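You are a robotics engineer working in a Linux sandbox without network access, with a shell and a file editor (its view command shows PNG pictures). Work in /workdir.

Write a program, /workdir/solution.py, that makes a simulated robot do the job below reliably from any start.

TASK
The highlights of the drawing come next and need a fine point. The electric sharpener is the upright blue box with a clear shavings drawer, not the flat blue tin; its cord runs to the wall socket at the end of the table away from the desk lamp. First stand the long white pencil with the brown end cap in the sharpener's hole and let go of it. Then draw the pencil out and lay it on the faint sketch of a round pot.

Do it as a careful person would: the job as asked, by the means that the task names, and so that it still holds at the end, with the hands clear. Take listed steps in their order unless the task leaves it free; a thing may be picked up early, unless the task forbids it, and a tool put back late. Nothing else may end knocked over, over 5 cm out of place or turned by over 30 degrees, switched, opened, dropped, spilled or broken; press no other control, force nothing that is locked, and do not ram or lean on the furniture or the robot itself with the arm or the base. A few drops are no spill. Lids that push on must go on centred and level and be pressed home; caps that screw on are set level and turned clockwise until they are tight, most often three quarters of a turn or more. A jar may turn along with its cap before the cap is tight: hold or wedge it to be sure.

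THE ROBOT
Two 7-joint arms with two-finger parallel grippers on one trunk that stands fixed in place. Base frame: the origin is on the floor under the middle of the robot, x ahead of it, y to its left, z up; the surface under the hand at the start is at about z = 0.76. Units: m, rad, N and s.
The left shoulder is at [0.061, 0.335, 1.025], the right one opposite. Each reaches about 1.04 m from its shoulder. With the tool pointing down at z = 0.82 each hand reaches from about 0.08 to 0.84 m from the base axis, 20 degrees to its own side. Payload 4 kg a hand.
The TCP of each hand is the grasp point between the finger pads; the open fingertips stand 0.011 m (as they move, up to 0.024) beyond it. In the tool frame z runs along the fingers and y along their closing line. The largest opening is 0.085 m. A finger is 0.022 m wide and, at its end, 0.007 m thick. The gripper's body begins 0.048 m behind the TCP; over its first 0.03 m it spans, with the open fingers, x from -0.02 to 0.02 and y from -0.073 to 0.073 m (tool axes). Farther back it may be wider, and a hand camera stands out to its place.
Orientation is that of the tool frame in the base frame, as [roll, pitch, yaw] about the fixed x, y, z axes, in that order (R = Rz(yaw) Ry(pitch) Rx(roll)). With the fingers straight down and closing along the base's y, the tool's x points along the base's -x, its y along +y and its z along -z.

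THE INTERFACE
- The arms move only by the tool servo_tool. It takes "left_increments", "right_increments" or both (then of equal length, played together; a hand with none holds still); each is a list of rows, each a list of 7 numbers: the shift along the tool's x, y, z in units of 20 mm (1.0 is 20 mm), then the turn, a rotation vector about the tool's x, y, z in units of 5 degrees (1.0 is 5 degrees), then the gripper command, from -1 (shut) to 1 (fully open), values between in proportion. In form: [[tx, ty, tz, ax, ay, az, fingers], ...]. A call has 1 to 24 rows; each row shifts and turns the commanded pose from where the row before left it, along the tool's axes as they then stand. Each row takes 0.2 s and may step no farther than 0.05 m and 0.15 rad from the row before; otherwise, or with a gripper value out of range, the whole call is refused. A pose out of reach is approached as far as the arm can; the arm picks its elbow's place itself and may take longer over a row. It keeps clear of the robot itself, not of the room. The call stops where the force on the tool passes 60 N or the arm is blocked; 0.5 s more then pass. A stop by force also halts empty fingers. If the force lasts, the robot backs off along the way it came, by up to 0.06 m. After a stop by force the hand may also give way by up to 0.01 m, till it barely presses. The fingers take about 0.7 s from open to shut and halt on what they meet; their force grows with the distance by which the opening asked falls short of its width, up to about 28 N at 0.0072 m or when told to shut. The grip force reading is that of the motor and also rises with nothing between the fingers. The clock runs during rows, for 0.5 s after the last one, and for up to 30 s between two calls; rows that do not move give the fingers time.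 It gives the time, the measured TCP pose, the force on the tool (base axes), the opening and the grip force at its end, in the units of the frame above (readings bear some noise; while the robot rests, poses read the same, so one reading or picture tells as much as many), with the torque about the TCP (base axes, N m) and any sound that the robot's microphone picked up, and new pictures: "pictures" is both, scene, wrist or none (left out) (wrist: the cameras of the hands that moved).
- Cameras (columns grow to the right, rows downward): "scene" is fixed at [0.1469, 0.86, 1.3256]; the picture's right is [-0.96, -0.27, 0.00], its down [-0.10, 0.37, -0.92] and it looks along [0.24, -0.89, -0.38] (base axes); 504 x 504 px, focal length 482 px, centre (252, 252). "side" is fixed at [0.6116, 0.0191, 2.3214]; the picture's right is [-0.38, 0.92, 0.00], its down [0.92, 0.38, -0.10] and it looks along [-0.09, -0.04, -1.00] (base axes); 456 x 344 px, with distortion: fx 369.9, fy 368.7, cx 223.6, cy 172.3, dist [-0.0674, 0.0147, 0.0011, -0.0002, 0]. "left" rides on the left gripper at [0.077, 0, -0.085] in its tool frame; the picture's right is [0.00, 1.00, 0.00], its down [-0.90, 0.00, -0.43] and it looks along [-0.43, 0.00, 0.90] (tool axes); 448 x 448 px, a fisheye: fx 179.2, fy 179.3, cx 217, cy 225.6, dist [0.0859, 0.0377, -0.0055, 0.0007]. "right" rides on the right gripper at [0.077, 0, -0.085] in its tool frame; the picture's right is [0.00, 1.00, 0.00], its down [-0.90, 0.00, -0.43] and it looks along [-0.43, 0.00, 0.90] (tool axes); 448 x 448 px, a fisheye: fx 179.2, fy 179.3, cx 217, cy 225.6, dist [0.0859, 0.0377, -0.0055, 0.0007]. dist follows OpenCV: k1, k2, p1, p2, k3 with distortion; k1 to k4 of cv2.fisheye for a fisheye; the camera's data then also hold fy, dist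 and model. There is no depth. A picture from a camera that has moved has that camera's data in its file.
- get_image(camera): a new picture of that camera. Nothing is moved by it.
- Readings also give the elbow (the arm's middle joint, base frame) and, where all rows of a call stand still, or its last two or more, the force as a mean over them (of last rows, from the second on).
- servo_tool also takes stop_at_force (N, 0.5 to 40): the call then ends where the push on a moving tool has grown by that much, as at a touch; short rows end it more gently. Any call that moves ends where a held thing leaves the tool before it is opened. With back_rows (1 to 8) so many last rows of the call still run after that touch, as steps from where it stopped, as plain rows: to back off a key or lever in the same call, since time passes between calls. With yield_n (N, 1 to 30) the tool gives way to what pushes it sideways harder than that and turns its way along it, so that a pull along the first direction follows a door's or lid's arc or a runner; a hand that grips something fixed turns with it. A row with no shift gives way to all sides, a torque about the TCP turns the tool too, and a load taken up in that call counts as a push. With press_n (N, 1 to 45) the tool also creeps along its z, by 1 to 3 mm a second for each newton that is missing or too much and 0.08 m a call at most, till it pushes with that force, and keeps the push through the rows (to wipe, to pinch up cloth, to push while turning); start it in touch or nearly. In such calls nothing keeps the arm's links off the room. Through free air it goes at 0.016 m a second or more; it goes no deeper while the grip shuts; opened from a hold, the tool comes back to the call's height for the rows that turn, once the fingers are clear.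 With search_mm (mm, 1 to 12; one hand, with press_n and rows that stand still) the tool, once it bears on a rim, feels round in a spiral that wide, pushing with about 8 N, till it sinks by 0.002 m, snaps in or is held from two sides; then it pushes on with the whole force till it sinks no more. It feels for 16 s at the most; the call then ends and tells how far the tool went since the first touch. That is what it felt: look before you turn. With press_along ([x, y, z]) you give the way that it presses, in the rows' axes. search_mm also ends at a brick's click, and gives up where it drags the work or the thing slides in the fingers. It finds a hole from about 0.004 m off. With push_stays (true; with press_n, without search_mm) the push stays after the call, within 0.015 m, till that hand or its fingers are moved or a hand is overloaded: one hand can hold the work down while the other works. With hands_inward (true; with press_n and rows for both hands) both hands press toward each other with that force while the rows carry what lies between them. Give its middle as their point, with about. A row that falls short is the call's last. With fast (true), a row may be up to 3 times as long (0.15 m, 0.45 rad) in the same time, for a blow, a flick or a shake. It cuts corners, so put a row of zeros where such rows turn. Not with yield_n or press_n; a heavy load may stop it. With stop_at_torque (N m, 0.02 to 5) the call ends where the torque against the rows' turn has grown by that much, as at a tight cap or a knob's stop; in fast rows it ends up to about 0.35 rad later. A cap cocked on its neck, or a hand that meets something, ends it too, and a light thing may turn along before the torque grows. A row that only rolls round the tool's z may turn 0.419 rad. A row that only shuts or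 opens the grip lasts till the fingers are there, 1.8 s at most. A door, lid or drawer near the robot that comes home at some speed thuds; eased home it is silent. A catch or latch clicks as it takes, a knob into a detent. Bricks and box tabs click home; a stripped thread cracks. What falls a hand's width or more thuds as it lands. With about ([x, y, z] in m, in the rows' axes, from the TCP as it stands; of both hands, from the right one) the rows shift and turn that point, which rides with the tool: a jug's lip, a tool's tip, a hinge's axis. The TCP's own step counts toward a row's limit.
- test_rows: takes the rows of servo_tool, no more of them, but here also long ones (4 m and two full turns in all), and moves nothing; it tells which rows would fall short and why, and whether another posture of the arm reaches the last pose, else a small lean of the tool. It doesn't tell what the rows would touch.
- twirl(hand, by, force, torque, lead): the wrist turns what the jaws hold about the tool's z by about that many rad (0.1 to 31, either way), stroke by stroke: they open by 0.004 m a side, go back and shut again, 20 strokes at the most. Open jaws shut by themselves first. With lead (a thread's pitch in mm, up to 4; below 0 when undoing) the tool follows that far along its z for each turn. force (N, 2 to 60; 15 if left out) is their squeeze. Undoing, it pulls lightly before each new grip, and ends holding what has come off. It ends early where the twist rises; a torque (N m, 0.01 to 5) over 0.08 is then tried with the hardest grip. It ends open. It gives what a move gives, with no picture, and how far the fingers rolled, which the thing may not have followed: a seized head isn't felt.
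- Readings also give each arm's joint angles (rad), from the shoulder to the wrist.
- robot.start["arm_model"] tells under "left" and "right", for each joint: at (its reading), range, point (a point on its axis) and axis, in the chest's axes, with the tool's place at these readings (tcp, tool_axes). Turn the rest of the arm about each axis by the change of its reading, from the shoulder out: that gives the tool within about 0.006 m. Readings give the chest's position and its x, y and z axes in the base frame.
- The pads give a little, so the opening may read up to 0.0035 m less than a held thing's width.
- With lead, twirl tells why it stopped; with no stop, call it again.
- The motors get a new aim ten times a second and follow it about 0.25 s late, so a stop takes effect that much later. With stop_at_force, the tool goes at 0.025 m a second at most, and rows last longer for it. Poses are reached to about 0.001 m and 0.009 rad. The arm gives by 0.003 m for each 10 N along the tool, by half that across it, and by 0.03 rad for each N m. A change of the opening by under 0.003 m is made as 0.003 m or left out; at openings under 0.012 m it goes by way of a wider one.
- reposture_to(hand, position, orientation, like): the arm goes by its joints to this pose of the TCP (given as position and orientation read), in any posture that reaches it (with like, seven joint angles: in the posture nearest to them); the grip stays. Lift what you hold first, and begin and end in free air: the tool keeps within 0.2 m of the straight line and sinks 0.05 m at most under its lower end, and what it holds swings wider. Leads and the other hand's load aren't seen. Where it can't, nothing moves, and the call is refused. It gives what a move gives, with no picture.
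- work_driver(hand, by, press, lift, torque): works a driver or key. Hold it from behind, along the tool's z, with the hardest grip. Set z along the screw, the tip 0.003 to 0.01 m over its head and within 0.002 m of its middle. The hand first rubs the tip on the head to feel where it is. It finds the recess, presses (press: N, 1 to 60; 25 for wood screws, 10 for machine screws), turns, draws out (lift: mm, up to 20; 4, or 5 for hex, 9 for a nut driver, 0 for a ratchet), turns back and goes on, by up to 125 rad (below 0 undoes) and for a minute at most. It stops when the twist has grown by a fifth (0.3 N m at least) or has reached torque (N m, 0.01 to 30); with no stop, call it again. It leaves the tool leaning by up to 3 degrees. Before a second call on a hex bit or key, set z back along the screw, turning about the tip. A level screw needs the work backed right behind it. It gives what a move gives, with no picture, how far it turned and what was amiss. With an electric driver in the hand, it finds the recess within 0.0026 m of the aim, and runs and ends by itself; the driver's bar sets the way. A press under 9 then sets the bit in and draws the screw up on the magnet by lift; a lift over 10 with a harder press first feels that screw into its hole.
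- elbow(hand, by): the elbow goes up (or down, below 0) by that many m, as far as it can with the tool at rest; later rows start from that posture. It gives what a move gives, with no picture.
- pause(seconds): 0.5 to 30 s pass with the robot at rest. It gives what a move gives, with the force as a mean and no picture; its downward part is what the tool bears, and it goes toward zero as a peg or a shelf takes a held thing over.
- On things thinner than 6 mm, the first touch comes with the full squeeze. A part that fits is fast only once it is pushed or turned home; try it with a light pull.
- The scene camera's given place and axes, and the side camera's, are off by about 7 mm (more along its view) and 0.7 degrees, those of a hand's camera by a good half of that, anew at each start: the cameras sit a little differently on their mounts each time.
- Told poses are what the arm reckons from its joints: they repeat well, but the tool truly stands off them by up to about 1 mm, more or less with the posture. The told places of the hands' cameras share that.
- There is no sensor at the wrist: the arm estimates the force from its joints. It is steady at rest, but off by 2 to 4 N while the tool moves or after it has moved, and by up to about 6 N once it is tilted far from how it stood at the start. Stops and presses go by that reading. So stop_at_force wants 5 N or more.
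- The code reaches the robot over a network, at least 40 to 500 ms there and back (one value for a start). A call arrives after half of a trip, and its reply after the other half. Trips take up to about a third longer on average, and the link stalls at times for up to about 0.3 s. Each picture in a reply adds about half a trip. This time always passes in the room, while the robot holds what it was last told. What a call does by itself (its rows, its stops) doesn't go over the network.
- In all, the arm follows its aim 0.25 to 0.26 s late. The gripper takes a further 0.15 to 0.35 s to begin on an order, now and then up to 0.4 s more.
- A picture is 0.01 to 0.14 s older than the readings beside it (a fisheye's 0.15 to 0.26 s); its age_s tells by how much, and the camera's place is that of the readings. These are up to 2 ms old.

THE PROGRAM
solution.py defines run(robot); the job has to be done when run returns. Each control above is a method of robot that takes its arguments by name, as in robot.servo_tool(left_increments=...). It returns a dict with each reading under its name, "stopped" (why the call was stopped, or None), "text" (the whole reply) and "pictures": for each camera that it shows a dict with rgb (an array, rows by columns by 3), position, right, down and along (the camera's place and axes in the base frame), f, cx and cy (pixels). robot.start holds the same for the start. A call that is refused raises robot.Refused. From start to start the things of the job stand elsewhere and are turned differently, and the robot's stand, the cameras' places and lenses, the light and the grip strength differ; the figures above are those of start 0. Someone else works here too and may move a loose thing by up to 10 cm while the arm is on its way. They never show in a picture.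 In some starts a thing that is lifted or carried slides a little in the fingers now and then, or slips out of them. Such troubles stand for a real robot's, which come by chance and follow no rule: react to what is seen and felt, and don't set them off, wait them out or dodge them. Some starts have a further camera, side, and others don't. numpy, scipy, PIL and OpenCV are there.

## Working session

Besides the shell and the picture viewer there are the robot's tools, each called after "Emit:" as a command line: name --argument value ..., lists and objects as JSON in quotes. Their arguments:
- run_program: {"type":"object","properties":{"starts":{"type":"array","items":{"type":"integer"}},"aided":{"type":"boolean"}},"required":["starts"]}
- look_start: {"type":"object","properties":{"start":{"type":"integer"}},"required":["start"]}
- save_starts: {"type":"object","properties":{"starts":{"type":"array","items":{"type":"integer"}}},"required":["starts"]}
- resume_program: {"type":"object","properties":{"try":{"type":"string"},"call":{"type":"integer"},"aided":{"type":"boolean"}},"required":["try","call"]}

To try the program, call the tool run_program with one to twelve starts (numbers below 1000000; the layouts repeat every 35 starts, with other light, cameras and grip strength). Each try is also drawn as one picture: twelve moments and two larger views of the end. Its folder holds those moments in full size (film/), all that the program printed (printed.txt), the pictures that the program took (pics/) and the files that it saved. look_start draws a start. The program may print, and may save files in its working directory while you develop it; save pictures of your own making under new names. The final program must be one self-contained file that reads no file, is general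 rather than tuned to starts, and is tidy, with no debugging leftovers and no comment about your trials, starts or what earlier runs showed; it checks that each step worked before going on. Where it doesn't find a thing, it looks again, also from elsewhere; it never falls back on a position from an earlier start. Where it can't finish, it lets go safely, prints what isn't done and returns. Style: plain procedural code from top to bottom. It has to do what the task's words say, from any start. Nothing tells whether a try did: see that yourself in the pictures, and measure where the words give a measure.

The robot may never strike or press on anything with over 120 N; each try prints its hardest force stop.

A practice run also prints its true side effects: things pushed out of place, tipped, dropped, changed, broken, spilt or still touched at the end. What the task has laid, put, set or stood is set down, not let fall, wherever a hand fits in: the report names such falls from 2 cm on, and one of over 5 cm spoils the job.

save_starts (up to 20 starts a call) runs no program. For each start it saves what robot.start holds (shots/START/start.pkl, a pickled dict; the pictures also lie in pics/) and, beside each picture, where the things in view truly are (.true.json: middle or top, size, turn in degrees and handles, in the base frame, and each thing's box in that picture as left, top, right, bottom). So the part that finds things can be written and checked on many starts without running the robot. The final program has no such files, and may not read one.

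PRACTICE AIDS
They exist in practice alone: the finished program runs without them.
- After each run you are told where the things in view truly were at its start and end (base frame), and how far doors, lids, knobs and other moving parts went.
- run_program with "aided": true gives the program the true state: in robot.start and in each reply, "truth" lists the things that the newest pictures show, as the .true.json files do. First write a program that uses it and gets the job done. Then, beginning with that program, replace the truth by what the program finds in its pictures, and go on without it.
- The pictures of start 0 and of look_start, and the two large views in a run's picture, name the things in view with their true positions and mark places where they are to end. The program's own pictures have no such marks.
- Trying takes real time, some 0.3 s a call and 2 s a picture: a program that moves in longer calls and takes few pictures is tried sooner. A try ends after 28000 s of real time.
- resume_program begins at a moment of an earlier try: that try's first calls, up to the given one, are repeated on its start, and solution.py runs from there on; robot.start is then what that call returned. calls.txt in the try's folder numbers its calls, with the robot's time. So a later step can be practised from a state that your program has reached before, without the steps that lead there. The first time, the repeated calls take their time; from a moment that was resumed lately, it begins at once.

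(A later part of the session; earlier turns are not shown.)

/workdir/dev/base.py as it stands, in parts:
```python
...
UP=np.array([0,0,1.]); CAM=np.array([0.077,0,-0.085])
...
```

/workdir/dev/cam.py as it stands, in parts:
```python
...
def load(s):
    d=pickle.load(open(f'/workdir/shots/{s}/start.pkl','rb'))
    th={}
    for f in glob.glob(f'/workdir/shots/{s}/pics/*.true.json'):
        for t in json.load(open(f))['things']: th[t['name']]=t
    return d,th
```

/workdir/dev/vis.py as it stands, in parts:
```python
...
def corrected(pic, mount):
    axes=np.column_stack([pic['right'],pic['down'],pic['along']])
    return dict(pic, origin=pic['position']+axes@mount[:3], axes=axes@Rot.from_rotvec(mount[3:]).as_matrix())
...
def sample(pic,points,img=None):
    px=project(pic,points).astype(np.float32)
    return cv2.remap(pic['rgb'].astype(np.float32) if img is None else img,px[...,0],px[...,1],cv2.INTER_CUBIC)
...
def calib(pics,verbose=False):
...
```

Emit:
run_program --starts '[3,5,7,8,9,10,11,14]' --aided true

```text
start 3: the program ran to its end; ended at 115 s after 83 calls; force stops 0; side effects: none; picture: runs/006_start3/film.png
truly, at the start (base frame, m): white charcoal pencil middle [0.521, -0.071, 0.764], turned 174.0 degrees; sharpener top [0.969, -0.311, 0.825], turned 166.0 degrees; pot sketch middle [0.652, 0.199, 0.76], its own corners [[0.509, 0.311, 0.76], [0.499, 0.101, 0.76], [0.796, 0.088, 0.76], [0.805, 0.297, 0.76]], 100% lying open; sandpaper block middle [0.52, -0.22, 0.764], turned -70.0 degrees; soft charcoal pencil middle [0.567, 0.025, 0.763], turned -170.0 degrees; medium charcoal pencil middle [0.6, 0.014, 0.763], turned -168.0 degrees; sponge middle [0.505, -0.46, 0.776]; thin paper stump middle [0.63,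 -0.345, 0.764], turned 5.0 degrees; small blending brush middle [0.64, -0.3, 0.764], turned -13.0 degrees; hard charcoal pencil middle [0.64, -0.385, 0.763], turned -4.0 degrees; medium charcoal pencil middle [0.65, 0.033, 0.763], turned -168.0 degrees; soft charcoal pencil middle [0.657, 0.052, 0.763], turned -163.0 degrees; vinyl eraser middle [0.61, -0.13, 0.766], turned 15.0 degrees; soft charcoal pencil middle [0.642, -0.004, 0.763], turned -170.0 degrees; medium charcoal pencil middle [0.668, 0.021, 0.763], turned 12.0 degrees; electric eraser middle [0.637, -0.44, 0.769], turned 0.0 degrees
truly, at the end (base frame, m): white charcoal pencil middle [0.651, 0.199, 0.764], turned 25.0 degrees; sharpener top [0.969, -0.311, 0.825], turned 166.0 degrees; pot sketch middle [0.652, 0.199, 0.76], its own corners [[0.508, 0.311, 0.76], [0.499, 0.101, 0.76], [0.795, 0.087, 0.76], [0.805, 0.297, 0.76]], 100% lying open; soft charcoal pencil middle [0.567, 0.025, 0.763], turned -170.0 degrees; soft charcoal pencil middle [0.657, 0.052, 0.763], turned -163.0 degrees; medium charcoal pencil middle [0.6, 0.014, 0.763], turned -168.0 degrees; medium charcoal pencil middle [0.65, 0.033, 0.763], turned -168.0 degrees; soft charcoal pencil middle [0.673, 0.046, 0.763], turned -168.0 degrees; medium charcoal pencil middle [0.668, 0.021, 0.763], turned 12.0 degrees; soft charcoal pencil middle [0.642, -0.004, 0.763], turned -170.0 degrees; large blending brush middle [0.729, 0.005, 0.764], turned 48.0 degrees; medium charcoal pencil middle [0.37, 0.35, 0.763], turned -90.0 degrees; vinyl eraser middle [0.61, -0.13, 0.766], turned 15.0 degrees; paper blending stump middle [0.29, 0.35, 0.766], turned -90.0 degrees; powder dish middle [0.9, 0.18, 0.773], turned -90.0 degrees; pair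 of compasses middle [0.765, -0.125, 0.764], turned -90.0 degrees
truly, parts that move: electric eraser button slides from 0 (shut) to 2 (open) mm: -0 at the start, -0 to -0 on the way, -0 at the end; compass leg turns from 0 (shut) to 45 (open) degrees: 0 at the start, 0 to 0 on the way, 0 at the end; dial turns from 0 (shut) to 355 (open) degrees: 0 at the start, 0 to 0 on the way, 0 at the end

start 5: the program ran to its end; ended at 126 s after 83 calls; force stops 0; side effects: none; picture: runs/006_start5/film.png
truly, at the start (base frame, m): white charcoal pencil middle [0.258, 0.079, 0.764], turned -40.0 degrees; sharpener top [0.959, -0.385, 0.825], turned -142.0 degrees; pot sketch middle [0.652, 0.299, 0.76], its own corners [[0.509, 0.411, 0.76], [0.499, 0.201, 0.76], [0.796, 0.188, 0.76], [0.805, 0.398, 0.76]], 100% lying open; sandpaper block middle [0.52, -0.12, 0.764], turned -70.0 degrees; soft charcoal pencil middle [0.567, 0.125, 0.763], turned -170.0 degrees; medium charcoal pencil middle [0.6, 0.115, 0.763], turned -168.0 degrees; sponge middle [0.505, -0.36, 0.776]; vinyl eraser middle [0.61, -0.03, 0.766], turned 15.0 degrees; small blending brush middle [0.64, -0.2, 0.764], turned -13.0 degrees; thin paper stump middle [0.63, -0.245, 0.764], turned 5.0 degrees; soft charcoal pencil middle [0.642, 0.096, 0.763], turned -170.0 degrees; medium charcoal pencil middle [0.65, 0.133, 0.763], turned -168.0 degrees; soft charcoal pencil middle [0.657, 0.152, 0.763], turned -163.0 degrees; medium charcoal pencil middle [0.668, 0.121, 0.763], turned 12.0 degrees; hard charcoal pencil middle [0.64, -0.285, 0.763], turned -4.0 degrees; soft charcoal pencil middle [0.673, 0.146, 0.763], turned -168.0 degrees
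truly, at the end (base frame, m): white charcoal pencil middle [0.654, 0.3, 0.764], turned 30.0 degrees; sharpener top [0.959, -0.385, 0.825], turned -142.0 degrees; pot sketch middle [0.653, 0.299, 0.76], its own corners [[0.509, 0.411, 0.76], [0.499, 0.202, 0.76], [0.796, 0.187, 0.76], [0.806, 0.397, 0.76]], 100% lying open; soft charcoal pencil middle [0.567, 0.125, 0.763], turned -170.0 degrees; soft charcoal pencil middle [0.657, 0.152, 0.763], turned -163.0 degrees; medium charcoal pencil middle [0.6, 0.115, 0.763], turned -168.0 degrees; medium charcoal pencil middle [0.65, 0.133, 0.763], turned -168.0 degrees; soft charcoal pencil middle [0.673, 0.146, 0.763], turned -168.0 degrees; medium charcoal pencil middle [0.668, 0.121, 0.763], turned 12.0 degrees; soft charcoal pencil middle [0.642, 0.096, 0.763], turned -170.0 degrees; large blending brush middle [0.729, 0.105, 0.764], turned 48.0 degrees; medium charcoal pencil middle [0.37, 0.45, 0.763], turned -90.0 degrees; paper blending stump middle [0.29, 0.45, 0.766], turned -90.0 degrees; vinyl eraser middle [0.61, -0.03, 0.766], turned 15.0 degrees; powder dish middle [0.9, 0.28, 0.773], turned -90.0 degrees; pair of compasses middle [0.765, -0.025, 0.764], turned -90.0 degrees
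truly, parts that move: electric eraser button slides from 0 (shut) to 2 (open) mm: -0 at the start, -0 to -0 on the way, -0 at the end; compass leg turns from 0 (shut) to 45 (open) degrees: 0 at the start, 0 to 0 on the way, 0 at the end; drawing board clip turns from 0 (shut) to 32 (open) degrees: -0 at the start, -0 to -0 on the way, -0 at the end; dial turns from 0 (shut) to 355 (open) degrees: 0 at the start, 0 to 0 on the way, 0 at the end; pastel box lid turns from 0 (shut) to 105 (open) degrees: -0 at the start, -0 to -0 on the way, -0 at the end

start 7: the program ran to its end; ended at 126 s after 85 calls; force stops 0; side effects: none; picture: runs/006_start7/film.png
truly, at the start (base frame, m): white charcoal pencil middle [0.47, -0.045, 0.764], turned 12.0 degrees; sharpener top [0.981, -0.305, 0.825], turned -148.0 degrees; pot sketch middle [0.652, 0.249, 0.76], its own corners [[0.509, 0.361, 0.76], [0.499, 0.151, 0.76], [0.796, 0.138, 0.76], [0.805, 0.347, 0.76]], 100% lying open; sandpaper block middle [0.52, -0.17, 0.764], turned -70.0 degrees; thin paper stump middle [0.63, -0.295, 0.764], turned 5.0 degrees; small blending brush middle [0.64, -0.25, 0.764], turned -13.0 degrees; sponge middle [0.505, -0.41, 0.776]; hard charcoal pencil middle [0.64, -0.335, 0.763], turned -4.0 degrees; vinyl eraser middle [0.61, -0.08, 0.766], turned 15.0 degrees; electric eraser middle [0.637, -0.39, 0.769], turned 0.0 degrees; electric eraser button middle [0.653, -0.39, 0.779], slid to -0.0 (shut 0.0, open 0.002); soft charcoal pencil middle [0.567, 0.075, 0.763], turned -170.0 degrees; pencil pot middle [0.74, -0.41, 0.81], turned -90.0 degrees; medium charcoal pencil middle [0.6, 0.064, 0.763], turned -168.0 degrees; medium charcoal pencil middle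 [0.37, 0.4, 0.763], turned -90.0 degrees; paper blending stump middle [0.29, 0.4, 0.766], turned -90.0 degrees
truly, at the end (base frame, m): white charcoal pencil middle [0.652, 0.248, 0.764], turned 27.0 degrees; sharpener top [0.981, -0.305, 0.825], turned -148.0 degrees; pot sketch middle [0.652, 0.249, 0.76], its own corners [[0.509, 0.361, 0.76], [0.499, 0.151, 0.76], [0.796, 0.138, 0.76], [0.806, 0.348, 0.76]], 100% lying open; soft charcoal pencil middle [0.567, 0.075, 0.763], turned -170.0 degrees; soft charcoal pencil middle [0.657, 0.102, 0.763], turned -163.0 degrees; medium charcoal pencil middle [0.6, 0.064, 0.763], turned -168.0 degrees; medium charcoal pencil middle [0.65, 0.083, 0.763], turned -168.0 degrees; soft charcoal pencil middle [0.673, 0.096, 0.763], turned -168.0 degrees; medium charcoal pencil middle [0.668, 0.071, 0.763], turned 12.0 degrees; soft charcoal pencil middle [0.642, 0.046, 0.763], turned -170.0 degrees; large blending brush middle [0.729, 0.055, 0.764], turned 48.0 degrees; medium charcoal pencil middle [0.37, 0.4, 0.763], turned -90.0 degrees; paper blending stump middle [0.29, 0.4, 0.766], turned -90.0 degrees; vinyl eraser middle [0.61, -0.08, 0.766], turned 15.0 degrees; powder dish middle [0.9, 0.23, 0.773], turned -90.0 degrees; pair of compasses middle [0.765, -0.075, 0.764], turned -90.0 degrees
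truly, parts that move: electric eraser button slides from 0 (shut) to 2 (open) mm: -0 at the start, -0 to -0 on the way, -0 at the end; compass leg turns from 0 (shut) to 45 (open) degrees: 0 at the start, 0 to 0 on the way, 0 at the end; dial turns from 0 (shut) to 355 (open) degrees: 0 at the start, 0 to 0 on the way, 0 at the end

start 8: the program ran to its end; ended at 141 s after 83 calls; force stops 0; side effects: none; picture: runs/006_start8/film.png
truly, at the start (base frame, m): white charcoal pencil middle [0.314, 0.105, 0.764], turned -69.0 degrees; sharpener top [0.947, -0.384, 0.825], turned -9.0 degrees; pot sketch middle [0.652, 0.299, 0.76], its own corners [[0.509, 0.411, 0.76], [0.499, 0.201, 0.76], [0.796, 0.188, 0.76], [0.805, 0.397, 0.76]], 100% lying open; soft charcoal pencil middle [0.567, 0.125, 0.763], turned -170.0 degrees; medium charcoal pencil middle [0.6, 0.114, 0.763], turned -168.0 degrees; soft charcoal pencil middle [0.657, 0.152, 0.763], turned -163.0 degrees; medium charcoal pencil middle [0.65, 0.133, 0.763], turned -168.0 degrees; medium charcoal pencil middle [0.668, 0.121, 0.763], turned 12.0 degrees; soft charcoal pencil middle [0.642, 0.096, 0.763], turned -170.0 degrees; soft charcoal pencil middle [0.673, 0.146, 0.763], turned -168.0 degrees; sandpaper block middle [0.52, -0.12, 0.764], turned -70.0 degrees; large blending brush middle [0.729, 0.105, 0.764], turned 48.0 degrees; vinyl eraser middle [0.61, -0.03, 0.766], turned 15.0 degrees; medium charcoal pencil middle [0.37, 0.45, 0.763], turned -90.0 degrees; sponge middle [0.505, -0.36, 0.776]; thin paper stump middle [0.63, -0.245, 0.764], turned 5.0 degrees
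truly, at the end (base frame, m): white charcoal pencil middle [0.651, 0.3, 0.764], turned 30.0 degrees; sharpener top [0.947, -0.384, 0.825], turned -9.0 degrees; pot sketch middle [0.652, 0.299, 0.76], its own corners [[0.508, 0.41, 0.76], [0.499, 0.2, 0.76], [0.796, 0.188, 0.76], [0.805, 0.397, 0.76]], 100% lying open; soft charcoal pencil middle [0.567, 0.125, 0.763], turned -170.0 degrees; soft charcoal pencil middle [0.657, 0.152, 0.763], turned -163.0 degrees; medium charcoal pencil middle [0.6, 0.114, 0.763], turned -168.0 degrees; medium charcoal pencil middle [0.65, 0.133, 0.763], turned -168.0 degrees; soft charcoal pencil middle [0.673, 0.146, 0.763], turned -168.0 degrees; medium charcoal pencil middle [0.668, 0.121, 0.763], turned 12.0 degrees; soft charcoal pencil middle [0.642, 0.096, 0.763], turned -170.0 degrees; large blending brush middle [0.729, 0.105, 0.764], turned 48.0 degrees; medium charcoal pencil middle [0.37, 0.45, 0.763], turned -90.0 degrees; paper blending stump middle [0.29, 0.45, 0.766], turned -90.0 degrees; vinyl eraser middle [0.61, -0.03, 0.766], turned 15.0 degrees; powder dish middle [0.9, 0.28, 0.773], turned -90.0 degrees; pair of compasses middle [0.765, -0.025, 0.764], turned -90.0 degrees
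truly, parts that move: electric eraser button slides from 0 (shut) to 2 (open) mm: -0 at the start, -0 to -0 on the way, -0 at the end; compass leg turns from 0 (shut) to 45 (open) degrees: 0 at the start, 0 to 0 on the way, 0 at the end; pastel box lid turns from 0 (shut) to 105 (open) degrees: -0 at the start, -0 to -0 on the way, -0 at the end; drawing board clip turns from 0 (shut) to 32 (open) degrees: -0 at the start, -0 to -0 on the way, -0 at the end

start 9: the program ran to its end; ended at 142 s after 83 calls; force stops 0; side effects: none; picture: runs/006_start9/film.png
truly, at the start (base frame, m): white charcoal pencil middle [0.397, -0.246, 0.764], turned 164.0 degrees; sharpener top [0.972, -0.355, 0.825], turned 156.0 degrees; pot sketch middle [0.702, 0.249, 0.76], its own corners [[0.559, 0.361, 0.76], [0.549, 0.151, 0.76], [0.846, 0.138, 0.76], [0.855, 0.347, 0.76]], 100% lying open; sponge middle [0.555, -0.41, 0.776]; soft charcoal pencil middle [0.617, 0.075, 0.763], turned -170.0 degrees; electric eraser middle [0.687, -0.39, 0.769], turned 0.0 degrees; sandpaper block middle [0.57, -0.17, 0.764], turned -70.0 degrees; hard charcoal pencil middle [0.69, -0.335, 0.763], turned -4.0 degrees; thin paper stump middle [0.68, -0.295, 0.764], turned 5.0 degrees; medium charcoal pencil middle [0.65, 0.064, 0.763], turned -168.0 degrees; small blending brush middle [0.69, -0.25, 0.764], turned -13.0 degrees; soft charcoal pencil middle [0.692, 0.046, 0.763], turned -170.0 degrees; medium charcoal pencil middle [0.7, 0.083, 0.763], turned -168.0 degrees; pencil pot middle [0.79, -0.41, 0.81], turned -90.0 degrees; vinyl eraser middle [0.66, -0.08, 0.766], turned 15.0 degrees; medium charcoal pencil middle [0.718, 0.071, 0.763], turned 12.0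 degrees
truly, at the end (base frame, m): white charcoal pencil middle [0.704, 0.249, 0.764], turned 25.0 degrees; sharpener top [0.972, -0.355, 0.825], turned 156.0 degrees; pot sketch middle [0.705, 0.251, 0.76], its own corners [[0.561, 0.362, 0.76], [0.552, 0.152, 0.76], [0.849, 0.139, 0.76], [0.857, 0.349, 0.76]], 100% lying open; soft charcoal pencil middle [0.617, 0.075, 0.763], turned -170.0 degrees; soft charcoal pencil middle [0.707, 0.102, 0.763], turned -163.0 degrees; medium charcoal pencil middle [0.65, 0.064, 0.763], turned -168.0 degrees; medium charcoal pencil middle [0.7, 0.083, 0.763], turned -168.0 degrees; soft charcoal pencil middle [0.723, 0.096, 0.763], turned -168.0 degrees; medium charcoal pencil middle [0.718, 0.071, 0.763], turned 12.0 degrees; soft charcoal pencil middle [0.692, 0.046, 0.763], turned -170.0 degrees; large blending brush middle [0.779, 0.055, 0.764], turned 48.0 degrees; medium charcoal pencil middle [0.42, 0.4, 0.763], turned -90.0 degrees; paper blending stump middle [0.34, 0.4, 0.766], turned -90.0 degrees; vinyl eraser middle [0.66, -0.08, 0.766], turned 15.0 degrees; powder dish middle [0.95, 0.23, 0.773], turned -90.0 degrees; pair of compasses middle [0.815, -0.075, 0.764], turned -90.0 degrees
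truly, parts that move: electric eraser button slides from 0 (shut) to 2 (open) mm: -0 at the start, -0 to -0 on the way, -0 at the end; compass leg turns from 0 (shut) to 45 (open) degrees: 0 at the start, 0 to 0 on the way, 0 at the end; dial turns from 0 (shut) to 355 (open) degrees: 0 at the start, 0 to 0 on the way, 0 at the end; drawing board clip turns from 0 (shut) to 32 (open) degrees: -0 at the start, -0 to -0 on the way, -0 at the end

start 10: the program ran to its end; ended at 142 s after 85 calls; force stops 0; side effects: none; picture: runs/006_start10/film.png
truly, at the start (base frame, m): white charcoal pencil middle [0.345, -0.054, 0.764], turned 23.0 degrees; sharpener top [0.883, -0.329, 0.825], turned 114.0 degrees; pot sketch middle [0.652, 0.249, 0.76], its own corners [[0.509, 0.361, 0.76], [0.499, 0.151, 0.76], [0.796, 0.138, 0.76], [0.805, 0.347, 0.76]], 100% lying open; sponge middle [0.505, -0.41, 0.776]; sandpaper block middle [0.52, -0.17, 0.764], turned -70.0 degrees; thin paper stump middle [0.63, -0.295, 0.764], turned 5.0 degrees; hard charcoal pencil middle [0.64, -0.335, 0.763], turned -4.0 degrees; small blending brush middle [0.64, -0.25, 0.764], turned -13.0 degrees; electric eraser middle [0.637, -0.39, 0.769], turned 0.0 degrees; vinyl eraser middle [0.61, -0.08, 0.766], turned 15.0 degrees; soft charcoal pencil middle [0.567, 0.075, 0.763], turned -170.0 degrees; pencil pot middle [0.74, -0.41, 0.81], turned -90.0 degrees; medium charcoal pencil middle [0.6, 0.064, 0.763], turned -168.0 degrees; medium charcoal pencil middle [0.65, 0.083, 0.763], turned -168.0 degrees; soft charcoal pencil middle [0.642, 0.046, 0.763], turned -170.0 degrees; soft charcoal pencil middle [0.657, 0.102, 0.763], turned -163.0 degrees
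truly, at the end (base frame, m): white charcoal pencil middle [0.653, 0.25, 0.764], turned 28.0 degrees; sharpener top [0.883, -0.329, 0.825], turned 114.0 degrees; pot sketch middle [0.652, 0.249, 0.76], its own corners [[0.508, 0.361, 0.76], [0.499, 0.151, 0.76], [0.795, 0.138, 0.76], [0.805, 0.348, 0.76]], 100% lying open; soft charcoal pencil middle [0.567, 0.075, 0.763], turned -170.0 degrees; soft charcoal pencil middle [0.657, 0.102, 0.763], turned -163.0 degrees; medium charcoal pencil middle [0.6, 0.064, 0.763], turned -168.0 degrees; medium charcoal pencil middle [0.65, 0.083, 0.763], turned -168.0 degrees; soft charcoal pencil middle [0.673, 0.096, 0.763], turned -168.0 degrees; medium charcoal pencil middle [0.668, 0.071, 0.763], turned 12.0 degrees; soft charcoal pencil middle [0.642, 0.046, 0.763], turned -170.0 degrees; large blending brush middle [0.729, 0.055, 0.764], turned 48.0 degrees; medium charcoal pencil middle [0.37, 0.4, 0.763], turned -90.0 degrees; paper blending stump middle [0.29, 0.4, 0.766], turned -90.0 degrees; vinyl eraser middle [0.61, -0.08, 0.766], turned 15.0 degrees; powder dish middle [0.9, 0.23, 0.773], turned -90.0 degrees; pair of compasses middle [0.765, -0.075, 0.764], turned -90.0 degrees
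truly, parts that move: electric eraser button slides from 0 (shut) to 2 (open) mm: -0 at the start, -0 to -0 on the way, -0 at the end; compass leg turns from 0 (shut) to 45 (open) degrees: 0 at the start, 0 to 0 on the way, 0 at the end

start 11: the program ran to its end; ended at 131 s after 83 calls; force stops 0; side effects: none; picture: runs/006_start11/film.png
truly, at the start (base frame, m): white charcoal pencil middle [0.351, -0.231, 0.764], turned -19.0 degrees; sharpener top [0.95, -0.335, 0.825], turned 11.0 degrees; pot sketch middle [0.702, 0.199, 0.76], its own corners [[0.559, 0.311, 0.76], [0.549, 0.101, 0.76], [0.846, 0.088, 0.76], [0.855, 0.297, 0.76]], 100% lying open; sandpaper block middle [0.57, -0.22, 0.764], turned -70.0 degrees; sponge middle [0.555, -0.46, 0.776]; thin paper stump middle [0.68, -0.345, 0.764], turned 5.0 degrees; small blending brush middle [0.69, -0.3, 0.764], turned -13.0 degrees; hard charcoal pencil middle [0.69, -0.385, 0.763], turned -4.0 degrees; electric eraser middle [0.687, -0.44, 0.769], turned 0.0 degrees; soft charcoal pencil middle [0.617, 0.025, 0.763], turned -170.0 degrees; vinyl eraser middle [0.66, -0.13, 0.766], turned 15.0 degrees; medium charcoal pencil middle [0.65, 0.014, 0.763], turned -168.0 degrees; medium charcoal pencil middle [0.42, 0.35, 0.763], turned -90.0 degrees; paper blending stump middle [0.34, 0.35, 0.766], turned -90.0 degrees; medium charcoal pencil middle [0.7, 0.033, 0.763], turned -168.0 degrees; soft charcoal pencil middle [0.707, 0.052, 0.763], turned -163.0 degrees
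truly, at the end (base frame, m): white charcoal pencil middle [0.702, 0.198, 0.764], turned 23.0 degrees; sharpener top [0.95, -0.335, 0.825], turned 11.0 degrees; pot sketch middle [0.703, 0.199, 0.76], its own corners [[0.559, 0.311, 0.76], [0.55, 0.101, 0.76], [0.846, 0.088, 0.76], [0.856, 0.297, 0.76]], 100% lying open; soft charcoal pencil middle [0.617, 0.025, 0.763], turned -170.0 degrees; soft charcoal pencil middle [0.707, 0.052, 0.763], turned -163.0 degrees; medium charcoal pencil middle [0.65, 0.014, 0.763], turned -168.0 degrees; medium charcoal pencil middle [0.7, 0.033, 0.763], turned -168.0 degrees; soft charcoal pencil middle [0.723, 0.046, 0.763], turned -168.0 degrees; medium charcoal pencil middle [0.718, 0.021, 0.763], turned 12.0 degrees; soft charcoal pencil middle [0.692, -0.004, 0.763], turned -170.0 degrees; large blending brush middle [0.779, 0.005, 0.764], turned 48.0 degrees; medium charcoal pencil middle [0.42, 0.35, 0.763], turned -90.0 degrees; vinyl eraser middle [0.66, -0.13, 0.766], turned 15.0 degrees; paper blending stump middle [0.34, 0.35, 0.766], turned -90.0 degrees; powder dish middle [0.95, 0.18, 0.773], turned -90.0 degrees; pair of compasses middle [0.815, -0.125, 0.764], turned -90.0 degrees
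truly, parts that move: electric eraser button slides from 0 (shut) to 2 (open) mm: -0 at the start, -0 to -0 on the way, -0 at the end; compass leg turns from 0 (shut) to 45 (open) degrees: 0 at the start, 0 to 0 on the way, 0 at the end; dial turns from 0 (shut) to 355 (open) degrees: 0 at the start, 0 to 0 on the way, 0 at the end

start 14: the program ran to its end; ended at 159 s after 83 calls; force stops 0; side effects: none; picture: runs/006_start14/film.png
truly, at the start (base frame, m): white charcoal pencil middle [0.366, -0.124, 0.764], turned 45.0 degrees; sharpener top [0.995, -0.219, 0.825], turned -87.0 degrees; pot sketch middle [0.702, 0.249, 0.76], its own corners [[0.559, 0.361, 0.76], [0.549, 0.151, 0.76], [0.846, 0.138, 0.76], [0.855, 0.347, 0.76]], 100% lying open; soft charcoal pencil middle [0.617, 0.075, 0.763], turned -170.0 degrees; medium charcoal pencil middle [0.65, 0.064, 0.763], turned -168.0 degrees; sandpaper block middle [0.57, -0.17, 0.764], turned -70.0 degrees; medium charcoal pencil middle [0.42, 0.4, 0.763], turned -90.0 degrees; soft charcoal pencil middle [0.707, 0.102, 0.763], turned -163.0 degrees; medium charcoal pencil middle [0.7, 0.083, 0.763], turned -168.0 degrees; medium charcoal pencil middle [0.718, 0.071, 0.763], turned 12.0 degrees; soft charcoal pencil middle [0.723, 0.096, 0.763], turned -168.0 degrees; soft charcoal pencil middle [0.692, 0.046, 0.763], turned -170.0 degrees; paper blending stump middle [0.34, 0.4, 0.766], turned -90.0 degrees; vinyl eraser middle [0.66, -0.08, 0.766], turned 15.0 degrees; sponge middle [0.555, -0.41, 0.776]; large blending brush middle [0.779, 0.055, 0.764], turned 48.0 degrees
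truly, at the end (base frame, m): white charcoal pencil middle [0.702, 0.249, 0.764], turned 25.0 degrees; sharpener top [0.995, -0.219, 0.825], turned -87.0 degrees; pot sketch middle [0.703, 0.25, 0.76], its own corners [[0.559, 0.361, 0.76], [0.55, 0.151, 0.76], [0.846, 0.138, 0.76], [0.856, 0.348, 0.76]], 100% lying open; soft charcoal pencil middle [0.617, 0.075, 0.763], turned -170.0 degrees; soft charcoal pencil middle [0.707, 0.102, 0.763], turned -163.0 degrees; medium charcoal pencil middle [0.65, 0.064, 0.763], turned -168.0 degrees; medium charcoal pencil middle [0.7, 0.083, 0.763], turned -168.0 degrees; soft charcoal pencil middle [0.723, 0.096, 0.763], turned -168.0 degrees; medium charcoal pencil middle [0.718, 0.071, 0.763], turned 12.0 degrees; soft charcoal pencil middle [0.692, 0.046, 0.763], turned -170.0 degrees; large blending brush middle [0.779, 0.055, 0.764], turned 48.0 degrees; medium charcoal pencil middle [0.42, 0.4, 0.763], turned -90.0 degrees; paper blending stump middle [0.34, 0.4, 0.766], turned -90.0 degrees; vinyl eraser middle [0.66, -0.08, 0.766], turned 15.0 degrees; powder dish middle [0.95, 0.23, 0.773], turned -90.0 degrees; pair of compasses middle [0.815, -0.075, 0.764], turned -90.0 degrees
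truly, parts that move: electric eraser button slides from 0 (shut) to 2 (open) mm: -0 at the start, -0 to -0 on the way, -0 at the end; compass leg turns from 0 (shut) to 45 (open) degrees: 0 at the start, 0 to 0 on the way, 0 at the end; dial turns from 0 (shut) to 355 (open) degrees: 0 at the start, 0 to 0 on the way, 0 at the end
```

```bash
cd /workdir
python3 - <<'E'
import glob,re,numpy as np
for d in sorted(glob.glob('runs/00[56]_start*')):
    L=open(d+'/log.txt').read().split('\n')
    out=[]
    for l in L:
        m=re.match(r'## (e_grip|e_lift|e_turned|e_45|f_ring0|g_over|g_close|h_in|j_grip|j_out|k_mid|k_turned|l_down) .*in tool \[(.*?)\] \[(.*?)\]',l)
        if m:
            p=np.array(m[2].split(),float); a=np.array(m[3].split(),float)
            out.append('%.0f,%.0f,%.0f'%(p[0],p[2],np.degrees(np.arcsin(a[2]))))
    E=np.array([np.array(m[1].split(),float) for l in L if (m:=re.match(r'move right err \[(.*?)\]',l)) and 'stop None' in l])
    print(d[5:],' '.join(out),[l for l in L if 'MOVED' in l or 'REFUS' in l],'| err95',np.percentile(abs(E),90,axis=0).round(1),abs(E).max(0))
E
grep -v '^##' runs/006_start14/log.txt | sed 's/ p \[[^]]*\]//; s/move right //; s/ w 0.*stop/ /' | cut -c1-100 | sed -n '21,38p'
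```

```text
005_start1 -28,20,0 -28,21,-0 -29,20,0 -29,20,1 -29,20,0 -30,20,-0 -30,20,-0 -30,20,-0 -38,42,28 -38,42,28 -37,42,29 -38,43,31 -36,45,33 [] | err95 [0.8 0.7 0.8] [1.6 1.1 2.2]
005_start19 -29,20,-0 -28,20,0 -28,21,0 -28,21,0 -28,20,-0 -29,20,1 -29,20,0 -29,20,-0 -38,41,31 -39,41,31 -38,43,31 -38,43,30 -38,43,30 [] | err95 [0.9 0.8 0.7] [1.3 0.9 1.5]
005_start4 -28,20,-0 -28,21,-0 -29,21,-0 -28,21,-0 -28,20,0 -28,20,-0 -28,21,0 -28,20,-0 -38,41,32 -38,41,31 -38,42,30 -38,41,30 -38,41,30 [] | err95 [0.8 1.1 1. ] [0.9 8.3 5.4]
006_start10 -28,20,0 -28,20,0 -28,20,0 -28,20,2 -28,20,2 -28,20,1 -29,20,1 -29,20,1 -38,41,29 -38,41,30 -38,42,30 -40,42,30 -39,42,30 [] | err95 [0.6 1.  1.2] [0.9 1.2 1.6]
006_start11 -28,20,0 -27,21,0 -27,21,0 -27,21,-0 -27,20,0 -26,21,-0 -27,21,-0 -27,20,-0 -38,41,31 -38,40,31 -38,40,31 -39,40,30 -39,40,30 [] | err95 [0.8 0.4 0.8] [0.9 0.9 2. ]
006_start14 -28,20,0 -28,21,-0 -28,20,-0 -28,21,-0 -27,20,0 -28,20,0 -27,21,0 -28,21,-0 -38,43,28 -39,42,29 -39,43,30 -38,42,30 -38,42,30 [] | err95 [0.7 1.1 0.8] [0.9 1.3 4.7]
006_start3 -28,20,-0 -28,20,-0 -28,21,-0 -28,21,-0 -28,21,0 -29,21,0 -28,20,-0 -28,20,-0 -38,41,32 -39,42,32 -38,43,30 -39,42,30 -39,42,30 [] | err95 [1.  0.9 0.6] [1.5 1.5 0.9]
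006_start5 -28,20,-0 -28,20,-0 -28,21,0 -28,21,-0 -28,20,-0 -30,20,-0 -29,20,-0 -29,20,0 -38,40,30 -39,42,30 -41,42,31 -40,44,33 -40,45,33 [] | err95 [0.9 1.1 0.8] [1.5 1.2 1.9]
006_start7 -28,20,0 -28,20,0 -28,20,-0 -27,21,-0 -28,21,0 -27,21,0 -28,20,0 -28,20,-0 -38,41,31 -39,42,31 -38,42,30 -39,42,31 -38,42,30 [] | err95 [0.6 0.9 1. ] [0.9 0.9 1.6]
006_start8 -28,20,-0 -28,20,0 -29,20,0 -29,20,-0 -29,20,0 -29,20,-0 -29,20,-0 -29,20,-1 -38,41,31 -39,41,31 -39,41,30 -38,40,29 -39,40,30 [] | err95 [1.1 1.4 1.4] [1.4 1.5 1.8]
006_start9 -29,20,-0 -28,21,-0 -28,20,0 -31,20,1 -31,20,1 -31,20,1 -31,20,1 -32,20,1 -38,41,29 -39,41,29 -38,41,30 -37,47,34 -38,45,33 [] | err95 [0.6 0.6 0.8] [1.1 1.  1. ]
err [-0.3  0.4  0.7] [ 0. -3.  1.] t 86.3 F [1.4, 2.4, -0.4]  None
err [-0.5  1.1  0.6] [0. 1. 6.] t 89.6 F [1.2, 2.1, -0.5]  None
err [-0.6  0.9  0. ] [0. 0. 8.] t 93.4 F [0.6, 2.4, 1.4]  None
err [-0.6  0.8  0. ] [0. 0. 7.] t 94.7 F [0.9, 2.4, 1.6]  None
err [-0.6  1.1 -0.3] [-0. -0.  7.] t 96.8 F [0.4, 2.5, 1.2]  None
err [-0.6  0.9  0.4] [0. 0. 7.] t 98.2 F [0.6, 2.4, 1.3]  None
err [-0.5  1.1  0.4] [0. 0. 7.] t 99.5 F [0.3, 2.8, 0.8]  None
err [-0.6  0.9  0.2] [-0. -0.  7.] t 101.1 F [0.8, 2.7, 0.1]  None
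err [-0.7  1.1  0.2] [0. 0. 7.] t 103.2 F [2.6, 3.1, 0.3]  None
err [ 0.1  0.4 -0.2] [0. 0. 8.] t 105.4 F [1.1, 2.3, 0.6]  None
err [0.1 0.4 4.7] [-0. -6.  8.] t 108.3 F [0.6, 1.4, 4.6]  None
grip t 111.7 F [1.9, 1.6, 0.0]  None
err [-0.3  0.8  0.4] [-0. -0.  4.] t 114.1 F [1.9, 1.9, -0.3]  None
err [-0.1  0.8  0.1] [-0. -2.  4.] t 117.2 F [0.6, 2.5, 0.5]  None
err [-0.6  1.3  1. ] [-0.  3.  7.] t 119.4 F [0.8, 2.1, -0.7]  None
err [-0.6  0.5 -0.1] [-1.  5.  6.] t 121.2 F [-0.2, 1.5, 1.4]  None
grip t 123.4 F [-0.4, 1.5, 1.2]  None
err [-0.5  0.4 -0.4] [-1.  3.  5.] t 127.8 F [1.5, 2.3, -2.5]  None
```

```bash
cd /workdir/dev; cat >> vis.py <<'E'
RUNS=sorted(x.split('/')[-1] for x in glob.glob('/workdir/runs/00[56]_start*'))
import os
def mount(run):
    f=f'/workdir/runs/{run}/mount.npy'
    if not os.path.exists(f): np.save(f,calib([L(run,'b_cal%d'%i) for i in range(4)],True))
    return np.load(f)
def tpose(p,hand='right'):
    s=p['state']; return np.array(s[hand+'_position']),Rot.from_euler('xyz',s[hand+'_orientation']).as_matrix()
E
cat > t2.py <<'E'
from vis import *
rows=[]
for n in ['e_45','f_ring1','g_over','g_close']:
    row=[]
    for run in RUNS:
        m=mount(run); p=corrected(L(run,n),m); t,R=tpose(p)
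        x,y=np.meshgrid(np.arange(0.062,-0.13,-0.00025),np.arange(-0.008,0.008,0.00025)+0.000125,indexing='ij')
        im=sample(p,t+np.stack([x,y,0*x+0.0201],-1)@R.T).clip(0,255).astype(np.uint8)[...,::-1].copy()
        im[:,0]=0
        row.append(np.vstack([im[:200],im[-230:]]))
    rows.append(np.hstack(row))
cv2.imwrite('/workdir/view/z.png',np.vstack([np.hstack(rows[:2]),np.hstack(rows[2:])]))
E
python3 t2.py
```

```text
[30, 26, 36, 12, 27, 31] median resid 0.147 before 2.37 [  2.45  -3.08   2.85 -15.49  -2.07  11.05]
[31, 24, 26, 8, 15, 29] median resid 0.106 before 4.45 [-2.73  1.56 -0.75 -8.8  -4.37 -2.67]
[25, 22, 38, 6, 24, 28] median resid 0.185 before 1.31 [-0.31  1.51  3.72  2.26  2.38  0.95]
[27, 25, 30, 19, 16, 24] median resid 0.147 before 1.9 [-3.5  -0.38  4.21  0.64  1.94 -5.89]
[13, 18, 27, 10, 23, 23] median resid 0.107 before 4.4 [-4.51  2.96 -2.71 -1.92 -9.19 -0.95]
[23, 22, 35, 19, 17, 26] median resid 0.154 before 3.02 [-3.06 -3.42  0.69  8.66  5.   -2.78]
[26, 27, 31, 16, 25, 31] median resid 0.142 before 6.26 [-5.06  4.52  3.68 -3.5  -4.31 -7.92]
[38, 28, 35, 15, 21, 27] median resid 0.202 before 1.4 [ 3.58  0.08 -0.22  3.82 -5.13  2.71]
[34, 25, 28, 16, 18, 26] median resid 0.115 before 1.44 [ 1.64 -0.61 -2.07 -0.12  1.1   3.18]
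[37, 31, 25, 14, 11, 31] median resid 0.161 before 1.41 [ 2.49  1.32 -4.84 -1.24 -1.7   5.11]
[21, 27, 34, 11, 17, 19] median resid 0.149 before 2.25 [ 5.23 -0.04  0.16  6.12 -4.56  1.1 ]
```

View /workdir/view/z.png

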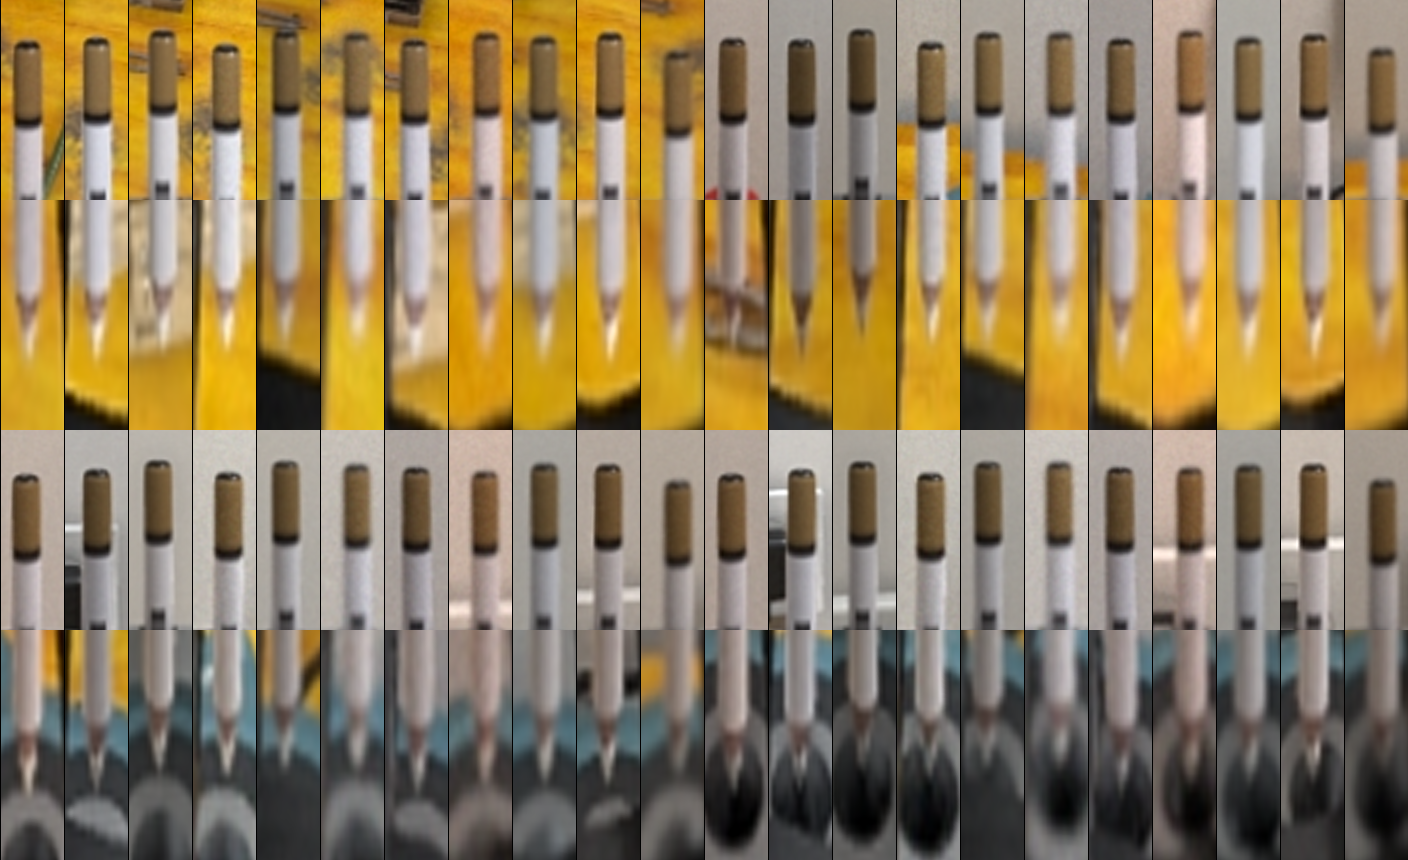

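```bash
cd /workdir/dev; cat > t3.py <<'E'
from vis import *
def level(a): return np.array([np.cos(a),np.sin(a),0])
rows=[];prof=[]
for run in RUNS:
    m=mount(run); p=corrected(L(run,'d_low0'),m); t=p['truth']['white charcoal pencil']
    u=level(np.radians(t['yaw'])); c=np.array([*t['centre'][:2],0.7672])
    s=np.arange(-0.02,0.18,0.0005)
    prof.append(sample(p,(c+(s[:,None]-0.081)*u)[None])[0])
P=np.mean(prof,0)
for i in list(range(30,100,3))+list(range(320,380,3)): print('%.1f'%(s[i]*1000),P[i].round().astype(int),end='; ')
print()
for run in RUNS[:3]+RUNS[-5:]:
    m=mount(run); row=[]
    for n in ['a_right','d_mid0','m_end']:
        p=corrected(L(run,n),m); t=p['truth'].get('white charcoal pencil') or L(run,'d_low0')['truth']['white charcoal pencil']
        u=level(np.radians(t['yaw'])); c=np.array([*t['centre'][:2],0.7636]); v=np.cross(UP,u)
        b,a=np.meshgrid(np.arange(-0.02,0.02,0.0005),np.arange(-0.11,0.11,0.0005),indexing='ij')
        row.append(sample(p,c+a[...,None]*u+b[...,None]*v).clip(0,255).astype(np.uint8)[...,::-1])
    rows.append(np.hstack(row))
cv2.imwrite('/workdir/view/z.png',np.vstack(rows))
E
python3 t3.py
```

```text
-5.0 [187 139  24]; -3.5 [177 130  22]; -2.0 [167 125  30]; -0.5 [114  81  23]; 1.0 [92 69 38]; 2.5 [106  84  58]; 4.0 [120  95  65]; 5.5 [120  96  65]; 7.0 [119  95  64]; 8.5 [118  94  63]; 10.0 [119  95  64]; 11.5 [119  95  63]; 13.0 [119  95  64]; 14.5 [120  95  64]; 16.0 [114  91  63]; 17.5 [87 71 52]; 19.0 [71 62 56]; 20.5 [120 115 117]; 22.0 [171 167 172]; 23.5 [191 186 191]; 25.0 [188 185 189]; 26.5 [188 184 189]; 28.0 [188 184 188]; 29.5 [188 183 188]; 140.0 [207 199 201]; 141.5 [204 192 191]; 143.0 [192 173 168]; 144.5 [178 153 143]; 146.0 [168 138 122]; 147.5 [173 140 121]; 149.0 [184 153 131]; 150.5 [202 175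 150]; 152.0 [216 192 163]; 153.5 [225 201 166]; 155.0 [226 200 154]; 156.5 [221 191 134]; 158.0 [216 179 109]; 159.5 [211 169  84]; 161.0 [205 158  62]; 162.5 [202 153  47]; 164.0 [202 151  40]; 165.5 [203 151  38]; 167.0 [202 151  37]; 168.5 [202 151  37]; 
```

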